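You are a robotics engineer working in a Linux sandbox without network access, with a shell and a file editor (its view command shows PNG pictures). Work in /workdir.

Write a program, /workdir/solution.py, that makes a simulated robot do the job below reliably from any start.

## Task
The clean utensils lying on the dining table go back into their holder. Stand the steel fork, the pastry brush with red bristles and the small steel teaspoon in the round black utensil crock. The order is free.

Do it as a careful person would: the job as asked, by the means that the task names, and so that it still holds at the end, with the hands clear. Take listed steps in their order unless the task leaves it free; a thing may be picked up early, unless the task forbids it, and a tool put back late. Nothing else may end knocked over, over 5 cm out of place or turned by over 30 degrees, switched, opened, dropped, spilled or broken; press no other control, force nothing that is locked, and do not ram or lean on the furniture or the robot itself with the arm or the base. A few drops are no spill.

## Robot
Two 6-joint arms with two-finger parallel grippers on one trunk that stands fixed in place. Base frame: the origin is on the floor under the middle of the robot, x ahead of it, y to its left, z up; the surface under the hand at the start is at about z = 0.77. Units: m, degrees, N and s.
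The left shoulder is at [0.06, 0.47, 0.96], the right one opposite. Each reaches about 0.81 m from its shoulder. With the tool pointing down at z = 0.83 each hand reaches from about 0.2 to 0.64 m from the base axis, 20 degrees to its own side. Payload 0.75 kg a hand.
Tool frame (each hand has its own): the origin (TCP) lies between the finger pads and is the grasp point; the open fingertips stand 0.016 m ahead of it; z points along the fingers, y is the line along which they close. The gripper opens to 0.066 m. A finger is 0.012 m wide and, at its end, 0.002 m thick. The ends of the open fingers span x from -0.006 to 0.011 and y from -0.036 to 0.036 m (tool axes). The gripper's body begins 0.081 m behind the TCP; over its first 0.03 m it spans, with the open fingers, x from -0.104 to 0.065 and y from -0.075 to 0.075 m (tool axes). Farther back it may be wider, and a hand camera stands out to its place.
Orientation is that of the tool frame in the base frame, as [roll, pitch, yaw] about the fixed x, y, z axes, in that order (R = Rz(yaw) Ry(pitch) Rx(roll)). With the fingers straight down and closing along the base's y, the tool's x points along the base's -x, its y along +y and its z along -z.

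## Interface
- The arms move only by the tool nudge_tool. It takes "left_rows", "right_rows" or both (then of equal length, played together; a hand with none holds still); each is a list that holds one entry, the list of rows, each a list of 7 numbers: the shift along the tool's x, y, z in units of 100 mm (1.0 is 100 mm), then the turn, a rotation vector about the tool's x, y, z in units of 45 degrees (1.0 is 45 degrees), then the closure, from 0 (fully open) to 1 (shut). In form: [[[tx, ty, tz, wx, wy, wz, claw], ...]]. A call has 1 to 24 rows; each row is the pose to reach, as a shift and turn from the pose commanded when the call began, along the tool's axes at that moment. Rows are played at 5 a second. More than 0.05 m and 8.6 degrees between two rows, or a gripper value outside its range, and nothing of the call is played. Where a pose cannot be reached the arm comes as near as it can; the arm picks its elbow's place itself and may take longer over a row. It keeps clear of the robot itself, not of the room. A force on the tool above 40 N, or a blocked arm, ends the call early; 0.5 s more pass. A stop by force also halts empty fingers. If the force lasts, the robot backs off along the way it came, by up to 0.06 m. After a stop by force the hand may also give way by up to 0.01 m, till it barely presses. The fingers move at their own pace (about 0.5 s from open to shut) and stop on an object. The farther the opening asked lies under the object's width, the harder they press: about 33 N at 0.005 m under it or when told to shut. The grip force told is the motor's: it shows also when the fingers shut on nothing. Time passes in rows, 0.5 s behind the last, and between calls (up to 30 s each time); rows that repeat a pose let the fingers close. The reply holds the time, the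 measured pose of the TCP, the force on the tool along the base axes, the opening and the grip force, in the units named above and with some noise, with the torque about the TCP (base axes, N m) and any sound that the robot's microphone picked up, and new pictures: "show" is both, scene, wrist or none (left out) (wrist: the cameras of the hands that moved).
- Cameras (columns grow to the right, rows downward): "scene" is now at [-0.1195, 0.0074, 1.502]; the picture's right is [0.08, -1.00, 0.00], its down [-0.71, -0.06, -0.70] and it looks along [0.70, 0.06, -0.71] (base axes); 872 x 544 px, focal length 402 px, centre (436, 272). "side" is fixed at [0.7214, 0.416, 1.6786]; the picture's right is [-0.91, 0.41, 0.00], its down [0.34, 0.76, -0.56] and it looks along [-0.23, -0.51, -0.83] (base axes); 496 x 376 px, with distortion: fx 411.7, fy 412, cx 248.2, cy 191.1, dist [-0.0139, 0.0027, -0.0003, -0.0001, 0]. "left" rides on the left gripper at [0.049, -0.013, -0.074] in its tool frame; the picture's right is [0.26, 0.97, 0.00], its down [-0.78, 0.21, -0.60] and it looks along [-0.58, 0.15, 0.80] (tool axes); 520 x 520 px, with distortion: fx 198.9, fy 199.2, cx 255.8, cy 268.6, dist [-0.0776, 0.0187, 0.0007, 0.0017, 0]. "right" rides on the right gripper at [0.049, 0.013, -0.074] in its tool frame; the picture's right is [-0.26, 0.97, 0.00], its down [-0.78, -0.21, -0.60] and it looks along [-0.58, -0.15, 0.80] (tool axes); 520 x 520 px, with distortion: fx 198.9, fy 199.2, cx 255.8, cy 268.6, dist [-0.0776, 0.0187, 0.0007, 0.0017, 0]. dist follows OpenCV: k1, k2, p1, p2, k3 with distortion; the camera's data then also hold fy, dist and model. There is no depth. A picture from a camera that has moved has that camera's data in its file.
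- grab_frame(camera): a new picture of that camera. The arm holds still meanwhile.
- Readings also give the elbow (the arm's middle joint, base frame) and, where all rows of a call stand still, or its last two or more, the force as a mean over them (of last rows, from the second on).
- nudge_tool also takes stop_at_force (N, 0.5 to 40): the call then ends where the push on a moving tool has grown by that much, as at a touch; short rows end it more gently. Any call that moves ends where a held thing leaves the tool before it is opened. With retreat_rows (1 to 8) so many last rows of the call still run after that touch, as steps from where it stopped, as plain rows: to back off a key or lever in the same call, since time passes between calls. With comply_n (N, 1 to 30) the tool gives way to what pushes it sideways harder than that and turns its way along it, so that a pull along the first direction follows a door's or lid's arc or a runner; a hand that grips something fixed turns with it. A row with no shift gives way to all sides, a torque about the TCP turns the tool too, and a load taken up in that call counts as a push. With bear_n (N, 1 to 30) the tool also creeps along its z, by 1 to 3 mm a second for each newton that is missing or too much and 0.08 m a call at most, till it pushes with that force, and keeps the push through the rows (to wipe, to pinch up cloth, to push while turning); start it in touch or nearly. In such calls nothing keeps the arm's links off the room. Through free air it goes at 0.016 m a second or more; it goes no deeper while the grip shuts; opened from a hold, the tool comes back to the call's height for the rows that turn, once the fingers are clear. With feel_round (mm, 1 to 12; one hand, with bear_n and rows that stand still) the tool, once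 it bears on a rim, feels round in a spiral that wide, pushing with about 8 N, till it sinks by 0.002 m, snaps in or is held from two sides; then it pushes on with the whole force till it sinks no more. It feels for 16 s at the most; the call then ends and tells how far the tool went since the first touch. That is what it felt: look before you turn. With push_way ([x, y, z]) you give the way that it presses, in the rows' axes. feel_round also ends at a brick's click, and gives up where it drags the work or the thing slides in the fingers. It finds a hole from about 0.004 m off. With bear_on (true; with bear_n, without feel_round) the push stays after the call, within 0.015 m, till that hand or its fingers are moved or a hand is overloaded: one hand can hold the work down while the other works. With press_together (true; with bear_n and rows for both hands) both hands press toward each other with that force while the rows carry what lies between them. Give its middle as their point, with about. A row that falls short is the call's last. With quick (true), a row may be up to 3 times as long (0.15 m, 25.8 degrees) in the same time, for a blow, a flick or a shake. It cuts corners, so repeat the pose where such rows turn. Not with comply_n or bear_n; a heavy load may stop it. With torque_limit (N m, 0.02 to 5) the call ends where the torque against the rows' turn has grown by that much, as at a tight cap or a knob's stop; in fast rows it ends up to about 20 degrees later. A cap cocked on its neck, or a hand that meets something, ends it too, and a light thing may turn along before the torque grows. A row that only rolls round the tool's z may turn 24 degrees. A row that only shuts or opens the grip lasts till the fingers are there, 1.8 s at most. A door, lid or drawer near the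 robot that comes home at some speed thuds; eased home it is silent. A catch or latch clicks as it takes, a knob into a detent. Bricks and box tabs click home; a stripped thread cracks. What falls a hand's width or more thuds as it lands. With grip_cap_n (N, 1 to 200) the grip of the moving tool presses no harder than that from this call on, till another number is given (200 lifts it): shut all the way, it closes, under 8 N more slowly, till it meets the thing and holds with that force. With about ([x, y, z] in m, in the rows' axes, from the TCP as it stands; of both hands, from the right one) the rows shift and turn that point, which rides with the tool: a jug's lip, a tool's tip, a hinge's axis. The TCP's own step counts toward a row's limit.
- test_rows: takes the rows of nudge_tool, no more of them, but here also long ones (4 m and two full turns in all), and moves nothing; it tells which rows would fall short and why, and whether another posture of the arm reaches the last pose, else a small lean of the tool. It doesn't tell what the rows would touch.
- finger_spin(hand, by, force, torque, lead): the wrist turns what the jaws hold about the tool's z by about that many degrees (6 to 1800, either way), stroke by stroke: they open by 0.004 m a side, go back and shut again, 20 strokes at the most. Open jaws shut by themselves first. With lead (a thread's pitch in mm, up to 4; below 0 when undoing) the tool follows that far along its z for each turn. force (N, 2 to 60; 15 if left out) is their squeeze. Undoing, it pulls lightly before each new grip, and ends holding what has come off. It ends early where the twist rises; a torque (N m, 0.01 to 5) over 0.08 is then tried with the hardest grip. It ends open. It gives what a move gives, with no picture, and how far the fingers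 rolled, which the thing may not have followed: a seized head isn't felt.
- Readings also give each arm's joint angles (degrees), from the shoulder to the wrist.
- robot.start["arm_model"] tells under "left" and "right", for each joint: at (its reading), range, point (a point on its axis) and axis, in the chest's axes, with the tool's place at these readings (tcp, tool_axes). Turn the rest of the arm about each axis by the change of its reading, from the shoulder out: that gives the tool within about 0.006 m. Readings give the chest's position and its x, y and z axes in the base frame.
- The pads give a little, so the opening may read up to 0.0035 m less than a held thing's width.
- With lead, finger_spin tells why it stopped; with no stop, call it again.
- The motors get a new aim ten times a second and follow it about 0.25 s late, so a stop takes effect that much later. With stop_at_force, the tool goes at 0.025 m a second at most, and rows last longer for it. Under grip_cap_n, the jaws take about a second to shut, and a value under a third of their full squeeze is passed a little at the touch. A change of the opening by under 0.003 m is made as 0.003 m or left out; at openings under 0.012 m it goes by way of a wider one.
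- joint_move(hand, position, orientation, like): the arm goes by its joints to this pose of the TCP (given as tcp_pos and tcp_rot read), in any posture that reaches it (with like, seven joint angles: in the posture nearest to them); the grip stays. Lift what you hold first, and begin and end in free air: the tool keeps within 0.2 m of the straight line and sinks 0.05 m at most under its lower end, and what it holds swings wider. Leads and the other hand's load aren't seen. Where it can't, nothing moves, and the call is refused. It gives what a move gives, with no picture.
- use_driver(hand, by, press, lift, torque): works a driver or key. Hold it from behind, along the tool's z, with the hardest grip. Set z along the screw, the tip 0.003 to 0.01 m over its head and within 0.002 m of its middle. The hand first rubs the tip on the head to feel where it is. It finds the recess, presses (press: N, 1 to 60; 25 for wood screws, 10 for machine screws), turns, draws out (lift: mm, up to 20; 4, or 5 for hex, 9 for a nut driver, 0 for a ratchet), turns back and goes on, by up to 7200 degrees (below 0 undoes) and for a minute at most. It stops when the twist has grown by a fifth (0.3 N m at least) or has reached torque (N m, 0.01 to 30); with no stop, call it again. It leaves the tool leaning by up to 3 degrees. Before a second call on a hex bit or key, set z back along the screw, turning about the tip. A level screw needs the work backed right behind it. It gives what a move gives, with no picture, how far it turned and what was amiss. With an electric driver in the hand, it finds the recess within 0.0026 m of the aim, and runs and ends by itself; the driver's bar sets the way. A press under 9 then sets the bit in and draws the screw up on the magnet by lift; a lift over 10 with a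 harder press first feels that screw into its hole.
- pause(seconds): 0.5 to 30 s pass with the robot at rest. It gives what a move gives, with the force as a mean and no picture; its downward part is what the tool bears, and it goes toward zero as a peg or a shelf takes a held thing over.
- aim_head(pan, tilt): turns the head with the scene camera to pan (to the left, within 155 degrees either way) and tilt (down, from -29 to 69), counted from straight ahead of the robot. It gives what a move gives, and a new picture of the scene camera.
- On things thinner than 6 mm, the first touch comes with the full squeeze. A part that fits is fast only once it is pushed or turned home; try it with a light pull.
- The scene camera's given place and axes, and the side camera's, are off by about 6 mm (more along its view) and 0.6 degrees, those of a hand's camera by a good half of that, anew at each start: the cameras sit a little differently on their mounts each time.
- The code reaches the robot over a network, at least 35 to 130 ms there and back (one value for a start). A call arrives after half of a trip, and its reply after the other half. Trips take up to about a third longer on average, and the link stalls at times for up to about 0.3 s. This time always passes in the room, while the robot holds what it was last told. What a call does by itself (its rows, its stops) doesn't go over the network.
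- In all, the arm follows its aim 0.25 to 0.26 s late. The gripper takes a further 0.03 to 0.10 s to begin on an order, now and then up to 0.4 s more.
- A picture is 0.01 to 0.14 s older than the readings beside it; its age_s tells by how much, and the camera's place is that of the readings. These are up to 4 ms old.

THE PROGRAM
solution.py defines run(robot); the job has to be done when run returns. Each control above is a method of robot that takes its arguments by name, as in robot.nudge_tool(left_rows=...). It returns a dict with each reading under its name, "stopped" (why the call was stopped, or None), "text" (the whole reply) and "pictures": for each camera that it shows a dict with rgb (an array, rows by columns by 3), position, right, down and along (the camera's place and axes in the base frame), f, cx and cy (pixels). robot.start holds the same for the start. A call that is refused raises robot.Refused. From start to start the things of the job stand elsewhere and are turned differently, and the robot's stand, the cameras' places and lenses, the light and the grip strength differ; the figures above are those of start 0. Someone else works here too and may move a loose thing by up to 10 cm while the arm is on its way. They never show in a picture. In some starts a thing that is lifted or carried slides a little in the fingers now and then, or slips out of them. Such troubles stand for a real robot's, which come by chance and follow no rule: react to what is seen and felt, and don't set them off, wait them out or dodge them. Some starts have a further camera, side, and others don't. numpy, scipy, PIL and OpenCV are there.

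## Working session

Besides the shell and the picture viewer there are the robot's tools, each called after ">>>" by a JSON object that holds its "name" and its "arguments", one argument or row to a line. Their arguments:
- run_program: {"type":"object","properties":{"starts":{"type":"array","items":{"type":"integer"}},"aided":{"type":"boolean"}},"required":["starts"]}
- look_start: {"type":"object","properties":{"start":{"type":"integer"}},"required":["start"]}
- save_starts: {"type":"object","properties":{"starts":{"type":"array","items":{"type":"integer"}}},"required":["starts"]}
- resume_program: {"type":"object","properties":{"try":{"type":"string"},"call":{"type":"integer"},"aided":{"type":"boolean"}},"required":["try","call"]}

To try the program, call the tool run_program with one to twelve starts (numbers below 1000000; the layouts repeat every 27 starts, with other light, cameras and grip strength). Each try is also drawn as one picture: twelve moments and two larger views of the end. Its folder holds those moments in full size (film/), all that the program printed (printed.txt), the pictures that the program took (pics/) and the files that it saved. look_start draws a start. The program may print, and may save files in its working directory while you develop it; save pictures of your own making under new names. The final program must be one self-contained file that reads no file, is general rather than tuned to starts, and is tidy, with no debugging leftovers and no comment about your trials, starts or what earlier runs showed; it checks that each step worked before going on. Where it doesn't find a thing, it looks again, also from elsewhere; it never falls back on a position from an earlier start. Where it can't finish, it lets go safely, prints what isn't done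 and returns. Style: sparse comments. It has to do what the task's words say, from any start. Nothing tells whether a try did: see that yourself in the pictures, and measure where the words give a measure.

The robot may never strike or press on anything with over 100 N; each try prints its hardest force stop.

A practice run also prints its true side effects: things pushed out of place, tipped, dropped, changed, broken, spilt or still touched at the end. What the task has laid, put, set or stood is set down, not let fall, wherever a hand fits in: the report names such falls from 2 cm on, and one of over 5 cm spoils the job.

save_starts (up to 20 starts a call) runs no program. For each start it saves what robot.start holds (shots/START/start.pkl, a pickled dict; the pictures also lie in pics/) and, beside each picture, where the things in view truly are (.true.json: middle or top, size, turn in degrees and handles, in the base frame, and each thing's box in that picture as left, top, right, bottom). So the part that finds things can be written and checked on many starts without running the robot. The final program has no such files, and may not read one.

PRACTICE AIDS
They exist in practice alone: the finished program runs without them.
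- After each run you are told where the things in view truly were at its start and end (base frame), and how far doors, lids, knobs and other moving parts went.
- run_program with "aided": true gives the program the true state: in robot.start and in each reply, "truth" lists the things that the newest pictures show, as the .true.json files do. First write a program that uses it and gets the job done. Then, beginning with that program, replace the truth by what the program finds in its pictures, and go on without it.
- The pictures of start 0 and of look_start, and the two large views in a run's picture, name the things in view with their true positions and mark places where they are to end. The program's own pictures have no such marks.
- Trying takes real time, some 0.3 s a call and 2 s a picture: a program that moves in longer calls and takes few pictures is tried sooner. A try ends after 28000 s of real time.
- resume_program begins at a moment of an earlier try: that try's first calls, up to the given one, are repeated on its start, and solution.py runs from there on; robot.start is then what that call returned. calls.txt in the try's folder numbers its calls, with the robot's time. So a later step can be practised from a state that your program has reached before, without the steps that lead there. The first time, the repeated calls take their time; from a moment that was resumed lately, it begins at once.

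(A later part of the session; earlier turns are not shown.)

View /workdir/tmp/m.png

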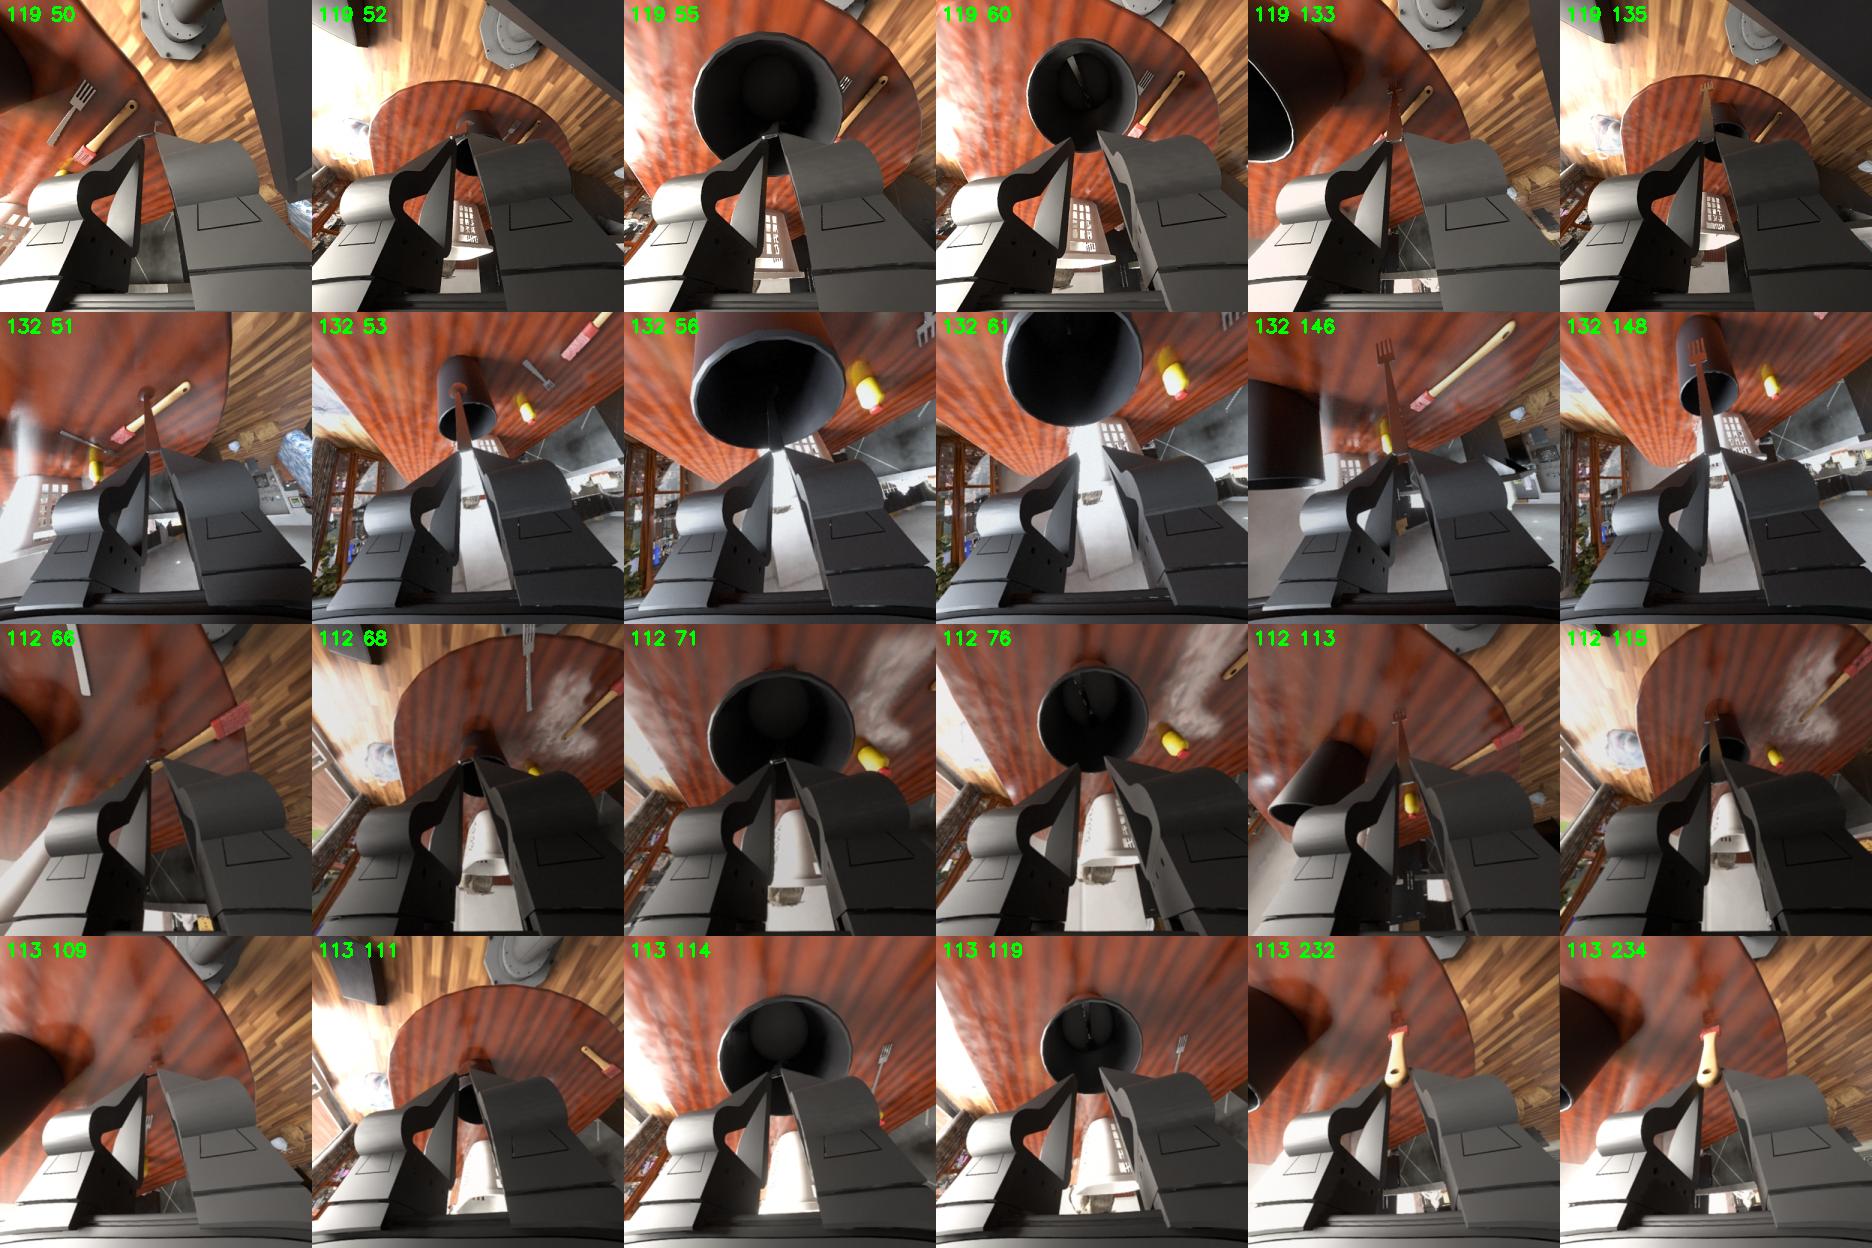

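```bash
cd /workdir; ls; ls src dev tmp runs | head -120; wc -l src/*.py dev/*.py; cat build.sh; cat src/a_geometry.py src/b_vision.py
```

```text
__pycache__
build.sh
dev
mont.py
pics
runs
shots
solution.py
src
start0
summ.py
tmp
dev:
aided.py
cam.py
data.py
e1.py
e2.py
e3.py
e4.py
e5.py
e6.py
explib.py
explib2.py
harness.py
hist.py
kin.py
lib.py
rooms.pkl
tr.sh
x1.py

runs:
003_start0
004_start9
005_start9
006_start9
007_start9
008_start9
009_start9
010_start1
010_start10
010_start11
010_start12
010_start13
010_start2
010_start3
010_start4
010_start5
010_start6
010_start7
010_start8
011_start1
012_start1
013_start108
013_start112
013_start113
013_start114
013_start119
013_start120
013_start125
013_start132

src:
a_geometry.py
b_vision.py
c_plan.py
d_arm.py
e_job.py

tmp:
ins.py
m.png
m1.png
m2.png
m3.png
p1.py
r1.py
r2.py
r3.py
t.py
v1.py
  171 src/a_geometry.py
   69 src/b_vision.py
  223 src/c_plan.py
   93 src/d_arm.py
  134 src/e_job.py
   14 dev/aided.py
   25 dev/cam.py
   26 dev/data.py
   43 dev/e1.py
   13 dev/e2.py
   29 dev/e3.py
   12 dev/e4.py
   32 dev/e5.py
   12 dev/e6.py
   78 dev/explib.py
   93 dev/explib2.py
   69 dev/harness.py
   19 dev/hist.py
   56 dev/kin.py
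   12 dev/lib.py
   12 dev/x1.py
 1235 total
#!/bin/sh
cd /workdir
cat src/a_geometry.py src/b_vision.py src/c_plan.py src/d_arm.py src/e_job.py > solution.py
for f in "$@"; do cat dev/$f.py >> solution.py; done
python3 -m py_compile solution.py && wc -l solution.py
"""Stand the teaspoon, the fork and the pastry brush in the utensil crock.

A pose is [x, y, z, heading, tilt, lean]: the pinch point between the fingertips, the bearing of
the plane between the jaws, the fingers' forward tilt in that plane and the plane's sideways lean.
"""
import itertools
from collections import namedtuple

import cv2
import numpy as np
from scipy import ndimage, optimize
from scipy.spatial.transform import Rotation

DEG = np.pi / 180
TABLE, FLOOR, RIM = 0.77, 0.777, 0.94
CROCK_TOP, CROCK_BASE, WALL = 0.075, 0.063, 0.005
BOTTLE_RADIUS, BOTTLE_TOP = 0.028, TABLE + 0.10
EDGE_FACE = 0.015

# inset: from the handle's end to the grip for standing; balance: to the grip for a level carry;
# lane: the foot's place in the crock, away from the arm and to its left.
Kind = namedtuple("Kind", "length width inset balance lane")
KINDS = {
    "teaspoon": Kind(0.130, 0.020, 0.011, 0.055, (-0.005, 0.0)),
    "fork": Kind(0.180, 0.027, 0.016, 0.085, (0.012, 0.030)),
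    "pastry brush": Kind(0.206, 0.036, 0.022, 0.100, (0.012, -0.028)),
}

SIDE = {"right": 1.0, "left": -1.0}
UPPER, FORE, WRIST, PINCH = np.array([0.06, 0.0, 0.30]), 0.30, 0.20, 0.014
REACH = 0.597
JOINT_LOW = np.array([-170, -100, 5, -165, 14, -168]) * DEG
JOINT_HIGH = np.array([170, 100, 170, 165, 122, 168]) * DEG
FULL_OPENING, GRASP_OPENING, RELEASE_OPENING = 0.066, 0.032, 0.022
UP = np.array([0, 0, 1.0, 0, 0, 0])


class Trouble(Exception):
    """A step did not go as planned."""


def turn(axis, angle):
    i, j = (axis + 1) % 3, (axis + 2) % 3
    R = np.zeros(np.shape(angle) + (3, 3))
    R[..., axis, axis] = 1
    R[..., i, i] = R[..., j, j] = np.cos(angle)
    R[..., j, i], R[..., i, j] = np.sin(angle), -np.sin(angle)
    return R


def unit(angle):
    return np.stack([np.cos(angle), np.sin(angle)], -1)


def wrap(angle):
    return (angle + np.pi) % (2 * np.pi) - np.pi


def norm(v):
    return np.linalg.norm(v, axis=-1)


def grid(*axes):
    return [a.ravel() for a in np.meshgrid(*axes, indexing="ij")]


def poses(xy, z, heading, tilt, lean=0.0):
    return np.stack(np.broadcast_arrays(xy[..., 0], xy[..., 1], z, heading, tilt, lean), -1)


def shoulder(hand):
    return np.array([0.06, -0.47 * SIDE[hand], 0.96])


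def bearing(hand, xy):
    d = xy - shoulder(hand)[:2]
    return np.arctan2(d[..., 1], d[..., 0])


def tool_axes(pose):
    return turn(2, pose[..., 3]) @ turn(0, pose[..., 5]) @ turn(1, np.pi - pose[..., 4])


def wrist_offset(hand, pose):
    return pose[..., :3] - (WRIST + PINCH) * tool_axes(pose)[..., 2] - shoulder(hand)


def forward(hand, q):
    """The TCP, the tool's axes and the elbow at these joint angles."""
    s = SIDE[hand]
    upper = turn(2, s * q[..., 0]) @ turn(1, q[..., 1])
    fore = upper @ turn(1, q[..., 2])
    R = fore @ turn(2, s * q[..., 3]) @ turn(1, q[..., 4]) @ turn(2, s * q[..., 5])
    elbow = shoulder(hand) + upper @ UPPER
    return elbow + FORE * fore[..., 2] + WRIST * R[..., 2], R, elbow


def inverse(hand, pose):
    """Joint angles for the pose; one that lies too far out is drawn in level towards the shoulder."""
    s, w, upper = SIDE[hand], wrist_offset(hand, pose), norm(UPPER)
    out = np.minimum(norm(w[..., :2]), np.sqrt(np.maximum(REACH ** 2 - w[..., 2] ** 2, 0.01)))
    bend = np.arccos(np.clip((out ** 2 + w[..., 2] ** 2 - upper ** 2 - FORE ** 2) / (2 * upper * FORE), -1, 1))
    waist = np.arctan2(w[..., 1], w[..., 0])
    slope = np.arctan2(out, w[..., 2]) - np.arctan2(FORE * np.sin(bend), upper + FORE * np.cos(bend))
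    lift = slope - np.arctan2(UPPER[0], UPPER[2])
    M = np.swapaxes(turn(2, waist) @ turn(1, slope + bend), -1, -2) @ tool_axes(pose)
    return np.stack([s * waist, lift, slope + bend - lift, s * np.arctan2(M[..., 1, 2], M[..., 0, 2]),
                     np.arccos(np.clip(M[..., 2, 2], -1, 1)), s * np.arctan2(M[..., 2, 1], -M[..., 2, 0])], -1)


def in_range(q, margin=0.0):
    return np.all((q > JOINT_LOW + margin) & (q < JOINT_HIGH - margin), -1)


def reachable(hand, pose, spare=0.0):
    return (norm(wrist_offset(hand, pose)) <= REACH - spare) & in_range(inverse(hand, pose), 4 * DEG)


def pose_of(tcp, R):
    heading, lean = np.arctan2(-R[0, 1], R[1, 1]), np.arcsin(R[2, 1])
    fingers = (turn(2, heading) @ turn(0, lean)).T @ R[:, 2]
    return np.array([*(tcp + PINCH * R[:, 2]), heading, np.arctan2(fingers[0], -fingers[2]), lean])


def glide(hand, knots):
    """Joint path through the poses, turning the way that the wrist's range allows."""
    knots = np.array(knots)
    outward = bearing(hand, knots[:, :2])
    knots[:, 3] = outward + wrap(knots[:, 3] - outward)
    steps = np.abs(np.diff(knots, axis=0)) / [0.01, 0.01, 0.01, 3 * DEG, 3 * DEG, 3 * DEG]
    legs = [np.linspace(a, b, int(n) + 3)[1:] for a, b, n in zip(knots, knots[1:], steps.max(1))]
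    return inverse(hand, np.vstack([knots[:1], *legs]))


def smooth(path):
    return in_range(path, -3 * DEG).all() and np.abs(np.diff(path, axis=0)).max() < 20 * DEG


def hull_points(opening, fine=False):
    """Points on the fingers and the gripper's body, in the tool frame."""
    z = np.linspace(0.016, -0.08, 20 if fine else 6)
    half = np.interp(-z, [-0.016, 0.051], [0.006, 0.027])
    thick = np.interp(-z, [-0.016, 0.051], [0.002, 0.028])
    parts = [np.column_stack([a * half, b * (opening / 2 + c * thick), z])
             for a, b, c in itertools.product((-1, 1), (-1, 1), (0, 1) if fine else (1,))]
    blocks = [((-0.03, -0.075, -0.111), (0.03, 0.075, -0.08)), ((0.038, -0.026, -0.09), (0.065, 0.026, -0.066)),
              ((-0.11, -0.025, -0.137), (-0.06, 0.025, -0.088)), ((-0.04, -0.035, -0.23), (0.04, 0.035, -0.11))]
    for low, high in blocks:
        spans = [np.linspace(a, b, int((b - a) / (0.012 if fine else 0.05)) + 2) for a, b in zip(low, high)]
        parts.append(np.column_stack(grid(*spans)))
    return np.vstack(parts)


def load_points(pose, direction, near, far):
    """Points along a held utensil that runs in this direction through the pinch point, in the tool frame."""
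    return [0, 0, PINCH] + np.linspace(near, far, 8)[:, None] * (direction @ tool_axes(pose))


def placed(hand, q, points):
    tcp, R, _ = forward(hand, q)
    return tcp[..., None, :] + points @ np.swapaxes(R, -1, -2)


def gap_to_cylinder(points, centre, radius, top):
    side, above = norm(points[..., :2] - centre) - radius, points[..., 2] - top
    return np.where((side > 0) & (above > 0), np.hypot(side, above), np.maximum(side, above))


def gap_to_rim(points, centre):
    side = np.abs(norm(points[..., :2] - centre) - CROCK_TOP + WALL / 2) - WALL / 2
    return np.hypot(np.maximum(side, 0), np.maximum(points[..., 2] - RIM, 0))


def project(view, points):
    d = points - view["position"]
    depth = np.maximum(d @ view["along"], 1e-3)
    x, y = d @ view["right"] / depth, d @ view["down"] / depth
    k1, k2, p1, p2, k3 = view.get("dist", np.zeros(5))
    r2 = np.minimum(x * x + y * y, 5.0)
    gain = 1 + r2 * (k1 + r2 * (k2 + r2 * k3))
    x, y = x * gain + 2 * p1 * x * y + p2 * (r2 + 2 * x * x), y * gain + p1 * (r2 + 2 * y * y) + 2 * p2 * x * y
    return np.stack([view["f"] * x + view["cx"], view.get("fy", view["f"]) * y + view["cy"]], -1)


def sample(image, pixels):
    """The image at these pixels, NaN outside it."""
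    flat = pixels.reshape(-1, pixels.shape[-2], 2).astype(np.float32)
    values = cv2.remap(image.astype(np.float32), flat, None, cv2.INTER_LINEAR, borderValue=(np.nan,) * 4)
    return values.reshape(pixels.shape[:-1] + image.shape[2:])


def plane(middle, half, step, z=TABLE):
    x, y = [m + np.arange(-h, h + step / 2, step) for m, h in zip(middle, half)]
    return np.stack(np.broadcast_arrays(x[:, None], y[None], z), -1)


def redness(rgb):
    return (rgb[..., 0] - 2 * rgb[..., 1] + rgb[..., 2]) / (rgb.sum(-1) + 15)


def largest_blob(mask, radius):
    disc = cv2.getStructuringElement(cv2.MORPH_ELLIPSE, (2 * radius + 1,) * 2)
    labels, count = ndimage.label(cv2.morphologyEx(mask.astype(np.uint8), cv2.MORPH_OPEN, disc))
    return labels == 1 + np.argmax(np.bincount(labels.ravel())[1:]) if count else labels > 0


def table_outline(front, middle, half, depth):
    angle = np.linspace(90, 270, 31) * DEG
    x = np.concatenate([np.linspace(1.1, front + depth, 6)[:-1], front + depth * (1 + np.cos(angle)), np.linspace(front + depth, 1.1, 6)[1:]])
    return np.column_stack([x, middle + half * np.concatenate([np.ones(5), np.sin(angle), -np.ones(5)])])


def find_table(view):
    """Counter-clockwise outline of the red-brown table top with its rounded end."""
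    red = np.clip(redness(cv2.GaussianBlur(view["rgb"].astype(np.float32), (0, 0), 2)), -0.02, 0.12)

    def contrast(shape, offsets):
        front, middle, half, depth = shape
        rings = np.array([table_outline(front - d, middle, half + d, depth + d) for d in (*-offsets, *offsets)])
        inner, outer = np.split(sample(red, project(view, np.insert(rings, 2, TABLE, -1))), 2)
        return np.nan_to_num(inner - outer).mean()

    shapes = itertools.product(np.arange(0.2, 0.42, 0.02), np.arange(-0.4, 0.41, 0.02), [0.5], [0.4])
    shape = max(shapes, key=lambda s: contrast(s, np.array([0.015, 0.04])))
    fit = optimize.minimize(lambda s: -contrast(s, np.array([0.008, 0.016, 0.03])), shape, method="Nelder-Mead",
                            options={"initial_simplex": shape + 0.02 * np.eye(5, 4), "xatol": 1e-3})
    return table_outline(*fit.x + [EDGE_FACE, 0, -0.005, -EDGE_FACE])


def find_bottle(view, room):
    """Foot of the yellow bottle that stands among the utensils."""
    points = plane((0.7, 0), (0.45, 0.7), 0.003)
    rgb = np.nan_to_num(sample(cv2.GaussianBlur(view["rgb"].astype(np.float32), (0, 0), 1), project(view, points)))
    blob = largest_blob((redness(rgb) < -0.09) & (room.inside(points[..., :2]) > 0), 3)
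    if blob.sum() < 60:
        return None
    seen = points[blob][:, :2]
    away = seen.mean(0) - view["position"][:2]
    away /= norm(away)
    return seen.mean(0) + away * (np.percentile((seen - seen.mean(0)) @ away, 1) + 0.02)
```

```bash
cd /workdir; cat src/c_plan.py src/d_arm.py
```

```text
class Room:
    """What is known of the table and the things on it."""

    def __init__(self, outline, crock, bottle):
        self.outline, self.crock, self.bottle = outline, crock, bottle
        self.lying = {}
        self.filled = False

    def inside(self, xy):
        """Distance from the table's edge."""
        edge = np.roll(self.outline, -1, 0) - self.outline
        normal = np.column_stack([-edge[:, 1], edge[:, 0]]) / norm(edge)[:, None]
        return (xy @ normal.T - np.sum(normal * self.outline, 1)).min(-1)

    def gap_to_tall(self, points, crock=True):
        gap = np.ones(points.shape[:-1])
        if crock:
            gap = gap_to_cylinder(points, self.crock, CROCK_TOP + 0.008 * self.filled, RIM + 0.04 * self.filled)
        if self.bottle is not None:
            gap = np.minimum(gap, gap_to_cylinder(points, self.bottle, BOTTLE_RADIUS, BOTTLE_TOP))
        return gap

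    def gap_to_lying(self, xy, but):
        gap = np.ones(xy.shape[:-1])
        for name, thing in self.lying.items():
            if name != but:
                half, d = KINDS[name].length / 2, xy - thing.middle
                along = np.clip(d @ unit(thing.yaw), -half, half)
                width = np.where(along > half - 0.07, KINDS[name].width, 0.016)
                gap = np.minimum(gap, norm(d - along[..., None] * unit(thing.yaw)) - width / 2)
        return gap

    def clearance(self, hand, q, opening, load=None):
        """Least distance of gripper, forearm and load from the tall things, and of the gripper's body from the table."""
        local = hull_points(opening)
        points = placed(hand, q, local)
        tcp, R, elbow = forward(hand, q)
        share = np.linspace(0, 1, 7)[:, None]
        forearm = share * elbow[..., None, :] + (1 - share) * (tcp - WRIST * R[..., 2])[..., None, :]
        gaps = [self.gap_to_tall(points), self.gap_to_tall(forearm) - 0.035, points[..., local[:, 2] < -0.06, 2] - TABLE]
        if load is not None:
            gaps.append(self.gap_to_tall(placed(hand, q, load)) - 0.012)
        return np.min([g.min(-1) for g in gaps], 0)

    def finger_room(self, pose, name):
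        across = unit(pose[..., 3] + np.pi / 2)[..., None, :] * np.array([-1, 1])[:, None] * (GRASP_OPENING / 2 + 0.006)
        return self.gap_to_lying(pose[..., None, :2] + across, name).min(-1)


def squeeze(value, easy, tight):
    """Cost that rises from 0 at the easy value to 1 at the tight one."""
    return np.maximum((value - easy) / (tight - easy), 0) ** 2


def table_poses(xy, heading, tilt, lean=0.0):
    """Poses in which the fingertips' lowest corners touch the table at xy."""
    ahead = 0.003 * np.clip(tilt / (20 * DEG), -1, 1)
    z = TABLE + 0.002 * np.cos(tilt) + 0.006 * np.abs(np.sin(tilt))
    return poses(xy + ahead[..., None] * unit(heading), z, heading, tilt, lean)


def strain(hand, pose):
    """How awkward a pose on the table is for the arm."""
    q = inverse(hand, pose)
    cost = squeeze(norm(wrist_offset(hand, pose)), 0.555, REACH) + ((pose[..., 4] + 5 * DEG) / (45 * DEG)) ** 2
    cost = cost + 0.5 * (q[..., 5] / np.pi) ** 2 + squeeze(q[..., 4], 45 * DEG, 20 * DEG)
    return np.where(reachable(hand, pose, 0.003) & (np.abs(q[..., 5]) < 155 * DEG), cost, np.inf)


Grasp = namedtuple("Grasp", "cost hand pose inset ahead")


def grasps(room, hand, name, thing, at_end):
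    """Grasps on the handle, best first; ahead is 1 if the head then points along the hand's heading, else -1."""
    kind = KINDS[name]
    insets = [kind.inset] if at_end else kind.balance * np.array([0.4, 0.7, 1.0, 1.2])
    skews = np.arange(-20, 21, 10) if at_end else np.arange(-60, 61, 10)
    inset, ahead, skew, tilt = grid(insets, [1, -1], skews * DEG, np.arange(-35, 41, 5) * DEG)
    xy = thing.middle + (inset - kind.length / 2)[:, None] * unit(thing.yaw)
    pose = table_poses(xy, thing.yaw + skew + np.pi * (ahead < 0), tilt)
    cost = strain(hand, pose) + (skew / ((15 if at_end else 25) * DEG)) ** 2
    cost += 0 if at_end else 3 * (inset / kind.balance - 1) ** 2
    keep = np.flatnonzero(np.isfinite(cost))
    inset, ahead, pose, cost = inset[keep], ahead[keep], pose[keep], cost[keep]
    gap = room.clearance(hand, inverse(hand, pose), GRASP_OPENING)
    span = (np.linspace(0, kind.length, 8) - inset[:, None]) * ahead[:, None]
    aligned = pose[:, None, :2] + span[..., None] * unit(pose[:, 3])[:, None]
    swept = room.gap_to_tall(np.insert(aligned, 2, TABLE, -1)).min(-1)
    cost += 2 * squeeze(gap, 0.04, 0.015) + squeeze(room.finger_room(pose, name), 0.012, 0.0) + squeeze(swept, 0.025, 0.005)
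    return [Grasp(cost[k], hand, pose[k], inset[k], ahead[k]) for k in np.argsort(cost) if gap[k] > 0.01]


def hoist(room, name, grasp, tilt):
    """Poses that raise the handle's end until the utensil hangs over a free spot, with the hand at this tilt."""
    hand, start, drop = grasp.hand, grasp.pose, KINDS[name].length - grasp.inset
    head = start[:2] + drop * grasp.ahead * unit(start[3])
    spots = start[:2] + np.column_stack(grid(*[np.arange(-0.14, 0.141, 0.02)] * 2))
    trail = head + np.linspace(0, 1, 8)[:, None, None] * (spots - head)
    cost = norm(spots - (0.6 * start[:2] + 0.4 * head)) / 0.1 + squeeze(room.inside(spots), 0.10, 0.04)
    cost += squeeze(room.gap_to_lying(trail, name).min(0), 0.035, 0.015)
    cost += squeeze(room.gap_to_tall(np.insert(trail, 2, TABLE, -1)).min(0), 0.05, 0.03)
    hanging = poses(spots, TABLE + drop + 0.025, bearing(hand, spots), tilt)
    gap = room.clearance(hand, inverse(hand, hanging), 0.012)
    cost = np.where(reachable(hand, hanging) & (gap > 0.02), cost + squeeze(gap, 0.05, 0.02), np.inf)
    for k in np.argsort(cost)[:25]:
        if np.isfinite(cost[k]):
            rise = np.array([0.3, 0.6, 0.85, 1.0])
            knots = poses(start[:2] + rise[:, None] ** 2 * (spots[k] - start[:2]), start[2] + rise * (hanging[k, 2] - start[2]),
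                          start[3], start[4] * (1 - rise * (start[4] < 0)))
            knots = [*knots, hanging[k]]
            path = glide(hand, [start, *knots])
            if smooth(path) and room.clearance(hand, path, 0.012).min() > 0.01:
                return cost[k], knots
    return np.inf, None


def end_grasp(room, hand, name, thing):
    """The best grasp at the handle's end from which the utensil can be hoisted, or None."""
    tilt = release_pose(room, hand, name, KINDS[name].inset).hang
    best = None
    for grasp in grasps(room, hand, name, thing, True)[:6]:
        if best is None or grasp.cost < best.cost:
            cost = grasp.cost + 0.5 * hoist(room, name, grasp, tilt)[0]
            if cost < (best.cost if best else np.inf):
                best = grasp._replace(cost=cost)
    return best


Lying = namedtuple("Lying", "middle yaw score")


def staging(room, name, grasp, taker):
    """Where a utensil held in this grasp is best laid for the taker: the cost and the hand's pose there."""
    kind = KINDS[name]
    x, y, yaw = grid(np.arange(0.34, 0.70, 0.02), np.arange(-0.40, 0.41, 0.02), np.arange(0, 360, 15) * DEG)
    xy = np.column_stack([x, y])
    pose = table_poses(xy, yaw + np.pi * (grasp.ahead < 0), np.full(len(x), grasp.pose[4]))
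    cost = strain(grasp.hand, pose) + norm(xy - grasp.pose[:2]) / 0.4
    keep = np.isfinite(cost)
    xy, yaw, pose, cost = xy[keep], yaw[keep], pose[keep], cost[keep]
    body = xy[:, None] + (np.linspace(0, kind.length, 8) - grasp.inset)[:, None] * unit(yaw)[:, None]
    handle = body[:, 0] + kind.inset * unit(yaw)
    edge, others = room.inside(body).min(1), room.gap_to_lying(body, name).min(1)
    tall = room.gap_to_tall(np.insert(body, 2, TABLE, -1)).min(1)
    cost += squeeze(edge, 0.07, 0.035) + squeeze(others, 0.05, 0.028) + squeeze(tall, 0.07, 0.04)
    cost += np.min([strain(taker, table_poses(handle, yaw + flip, np.full(len(yaw), tilt * DEG)))
                    for flip in (0, np.pi) for tilt in (-30, -15, 0, 15, 25, 35)], 0)
    keep = np.flatnonzero(np.isfinite(cost) & (edge > 0.025) & (others > 0.022) & (tall > 0.025))
    keep = keep[np.argsort(cost[keep])[:300]]
    gap = room.clearance(grasp.hand, inverse(grasp.hand, pose[keep]), GRASP_OPENING)
    cost[keep] += 2 * squeeze(gap, 0.04, 0.015)
    for k in keep[np.argsort(cost[keep])[:40]]:
        taken = end_grasp(room, taker, name, Lying(body[k].mean(0), yaw[k], 0))
        if taken and taken.cost < EASY_GRASP and cost[k] < 12:
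            return cost[k], pose[k]
    return np.inf, None


EASY_GRASP = 4.0
Release = namedtuple("Release", "fall pose hang")


def release_pose(room, hand, name, inset, hang=None):
    """The pose in which the foot comes nearest to the crock's floor; at the tilt hang the utensil is plumb."""
    kind, heading = KINDS[name], bearing(hand, room.crock)
    drop = kind.length - inset
    shift, tilt, fall = grid([-0.02, -0.01, 0.0, 0.01], np.arange(5, 66, 2.5) * DEG, np.arange(0, 0.05, 0.002))
    plumb = np.minimum(tilt, 45 * DEG) if hang is None else hang
    foot = room.crock + (kind.lane[0] + shift)[:, None] * unit(heading) + kind.lane[1] * unit(heading + np.pi / 2)
    pose = poses(foot - (drop * np.sin(tilt - plumb))[:, None] * unit(heading), FLOOR + fall + drop * np.cos(tilt - plumb), heading, tilt)
    cost = fall + 0.3 * np.abs(shift) + 0.002 * tilt + 0.04 * np.abs(tilt - plumb)
    keep = np.flatnonzero(reachable(hand, pose) & (np.abs(tilt - plumb) < 20 * DEG))
    local = hull_points(RELEASE_OPENING, True)
    local = local[(local[:, 0] > 0) & (local[:, 2] > -0.092)]
    for part in np.array_split(keep[np.argsort(cost[keep])], len(keep) // 100 + 1):
        clear = part[gap_to_rim(placed(hand, inverse(hand, pose[part]), local), room.crock).min(-1) > 0.006]
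        if len(clear):
            k = clear[0]
            return Release(fall[k], pose[k], plumb[k] if hang is None else hang)
    return None


def entry_poses(hand, release, drop):
    """Poses that bring the foot from above the rim straight down, leaning the utensil where the reach is short."""
    heading, tilt = release.pose[3], release.pose[4] + np.arange(0, 40, 1.0) * DEG
    lean = tilt - release.hang
    foot = release.pose[:2] + drop * np.sin(lean[0]) * unit(heading)
    lowest = release.pose[2] - drop * np.cos(lean[0])
    knots = []
    for z in np.linspace(RIM + 0.035, lowest, 9):
        pose = poses(foot - (drop * np.sin(lean))[:, None] * unit(heading), z + drop * np.cos(lean), heading, tilt)
        knots.append(pose[np.argmax(reachable(hand, pose))])
    return knots


def route(room, hand, start, goal, opening, load=None):
    """Poses that lead from start to goal with room to spare, keeping a load low and over the table."""
    local = np.vstack([hull_points(opening)[:24:6], *([] if load is None else [load])])
    best = np.inf, None
    ends = room.clearance(hand, inverse(hand, np.array([start, goal])), opening, load).min()
    for height, pull in itertools.product((0.0, 0.82, 0.85, 0.9, 0.96, 1.02, 1.08, 1.14, 1.2), (0.0, 0.08, 0.16)):
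        vias = np.array([start, goal])
        vias[:, 2] = np.maximum(vias[:, 2], height)
        vias[:, :2] -= pull * unit(bearing(hand, vias[:, :2]))
        for knots in ([*vias, goal], [vias[0], goal], [vias[1], goal]):
            path = glide(hand, [start, *knots])
            if not smooth(path):
                continue
            points = placed(hand, path[::2], local)
            low = points[..., 2].min(-1) - TABLE
            cost = norm(np.diff(points[:, 0], axis=0)).sum() + 0.3 * squeeze(low, 0.035, 0.015).mean()
            if load is not None:
                cost += squeeze(room.inside(points[:, -4, :2]), 0.05, 0.0).mean()
            if cost < best[0]:
                gap = room.clearance(hand, path[::2], opening, load)
                cost += squeeze(gap, 0.05, 0.03).mean() + 0.3 * squeeze(gap.min(), min(0.045, ends), min(0.045, ends) - 0.01)
                if gap.min() > min(0.012, ends - 0.004) and cost < best[0]:
                    best = cost, knots
    if best[1] is None:
        raise Trouble("no free way for the arm")
    return best[1]


class Arm:
    """One soft-jointed arm; its aim is led ahead of the wanted path by the joints' sag and friction."""

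    def __init__(self, robot, hand):
        self.robot, self.hand = robot, hand
        self.opening, self.way, self.bias = FULL_OPENING, np.zeros(6), np.zeros((3, 6))
        self.read(robot.start)
        self.aim = self.q

    def read(self, reply):
        self.q = np.delete(reply[self.hand + "_joint angles"], 2) * DEG
        R = Rotation.from_euler("xyz", reply[self.hand + "_tcp_rot"], degrees=True).as_matrix()
        self.pose = pose_of(np.array(reply[self.hand + "_tcp_pos"]), R)
        self.width = reply[self.hand + "_width"]

    def lag(self, q):
        reach = 0.3 * (np.sin(q[1] + 0.2) + np.sin(q[1] + q[2]))
        sag = np.array([0, 2.4 * reach, -0.2, 0, 0.3, 0])
        friction = np.array([0.3, 0.5 + 1.8 * reach, 0.75, 0.8, 0.55, 0.6])
        return (sag - self.way * friction) * DEG + self.bias[self.way.astype(int), np.arange(6)]

    def play(self, aims, **options):
        (tcp0, R0, _), (tcp, R, _) = forward(self.hand, self.aim), forward(self.hand, np.array(aims))
        closure = np.full(len(aims), 1 - self.opening / FULL_OPENING)
        rows = np.column_stack([(tcp - tcp0) @ R0 / 0.1, Rotation.from_matrix(R0.T @ R).as_rotvec() / (45 * DEG), closure])
        reply = self.robot.nudge_tool(**{self.hand + "_rows": [rows.tolist()]}, **options)
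        self.read(reply)
        self.aim = aims[-1]
        if reply["stopped"]:
            self.aim, self.way = self.q, np.zeros(6)
            raise Trouble(reply["stopped"])

    def sweep(self, aims, pace):
        """Play joint aims as rows that start and end gently."""
        aims = np.array([self.aim, *aims])
        tcp, R, _ = forward(self.hand, aims)
        turned = Rotation.from_matrix(np.swapaxes(R[:-1], 1, 2) @ R[1:]).magnitude()
        marks = np.append(0, np.cumsum(np.maximum(norm(np.diff(tcp, axis=0)) / 0.045, turned / (8 * DEG)))) / pace
        bounds = np.linspace(0, marks[-1], int(marks[-1] / 14) + 2)
        for a, b in zip(bounds, bounds[1:]):
            ease = (1 - np.cos(np.linspace(0, np.pi, int(1.6 * (b - a)) + 3)[1:])) / 2
            self.play(np.column_stack([np.interp(a + (b - a) * ease, marks, joint) for joint in aims.T]))

    def move(self, knots, pace=1.0, learn=True):
        path = glide(self.hand, [self.pose, *knots])
        if not smooth(path):
            raise Trouble("the wrist cannot follow that way")
        path += np.linspace(1, 0, len(path))[:, None] * (self.q - path[0])
        aims, mark, travel = [], self.q, np.zeros(6)
        for q in path[1:]:
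            moved = np.abs(q - mark) > 0.12 * DEG
            way = np.where(moved, np.sign(q - mark), self.way)
            travel = travel * (way == self.way) + moved * np.abs(q - mark)
            self.way, mark = way, np.where(moved, q, mark)
            aims.append(q - self.lag(q))
        self.sweep(aims, pace)
        if learn:
            miss = np.clip(self.q - path[-1], -DEG, DEG) * (travel > 0.2 * DEG)
            self.bias[self.way.astype(int), np.arange(6)] += 0.6 * miss

    def settle(self, goal, tolerance=0.0025):
        goal = pose_of(*forward(self.hand, inverse(self.hand, goal))[:2])
        for _ in range(3):
            if norm(self.pose[:3] - goal[:3]) > tolerance:
                self.move([goal], 0.3)

    def grip(self, opening, force=200):
        self.opening = opening
        self.play([self.aim] * 3, grip_cap_n=force)

    def touch_down(self, goal):
        """Sink until the table stops the fingertips, then take the push off."""
        self.move([goal + 0.004 * UP], 0.2, False)
        for depth in np.arange(0.0, 0.0241, 0.004):
            height = self.pose[2]
            aim = inverse(self.hand, goal - depth * UP)
            self.sweep([aim - self.lag(aim)], 0.1)
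            if height - self.pose[2] < 0.0012 and self.pose[2] > goal[2] - depth + 0.001:
                break
        else:
            raise Trouble("no table under the fingertips")
        self.sweep([inverse(self.hand, self.pose + 0.002 * UP)], 0.3)

    def rest_at(self, pose):
        """A joint move, which also fixes the pose that the robot counts its rows from."""
        q = inverse(self.hand, pose)
        tcp, R, _ = forward(self.hand, q)
        angles = Rotation.from_matrix(R).as_euler("xyz", degrees=True)
        self.read(self.robot.joint_move(hand=self.hand, position=tcp.tolist(), orientation=angles.tolist(),
                                        like=np.insert(q / DEG, 2, 0).tolist()))
        self.aim, self.way = q, np.zeros(6)
```

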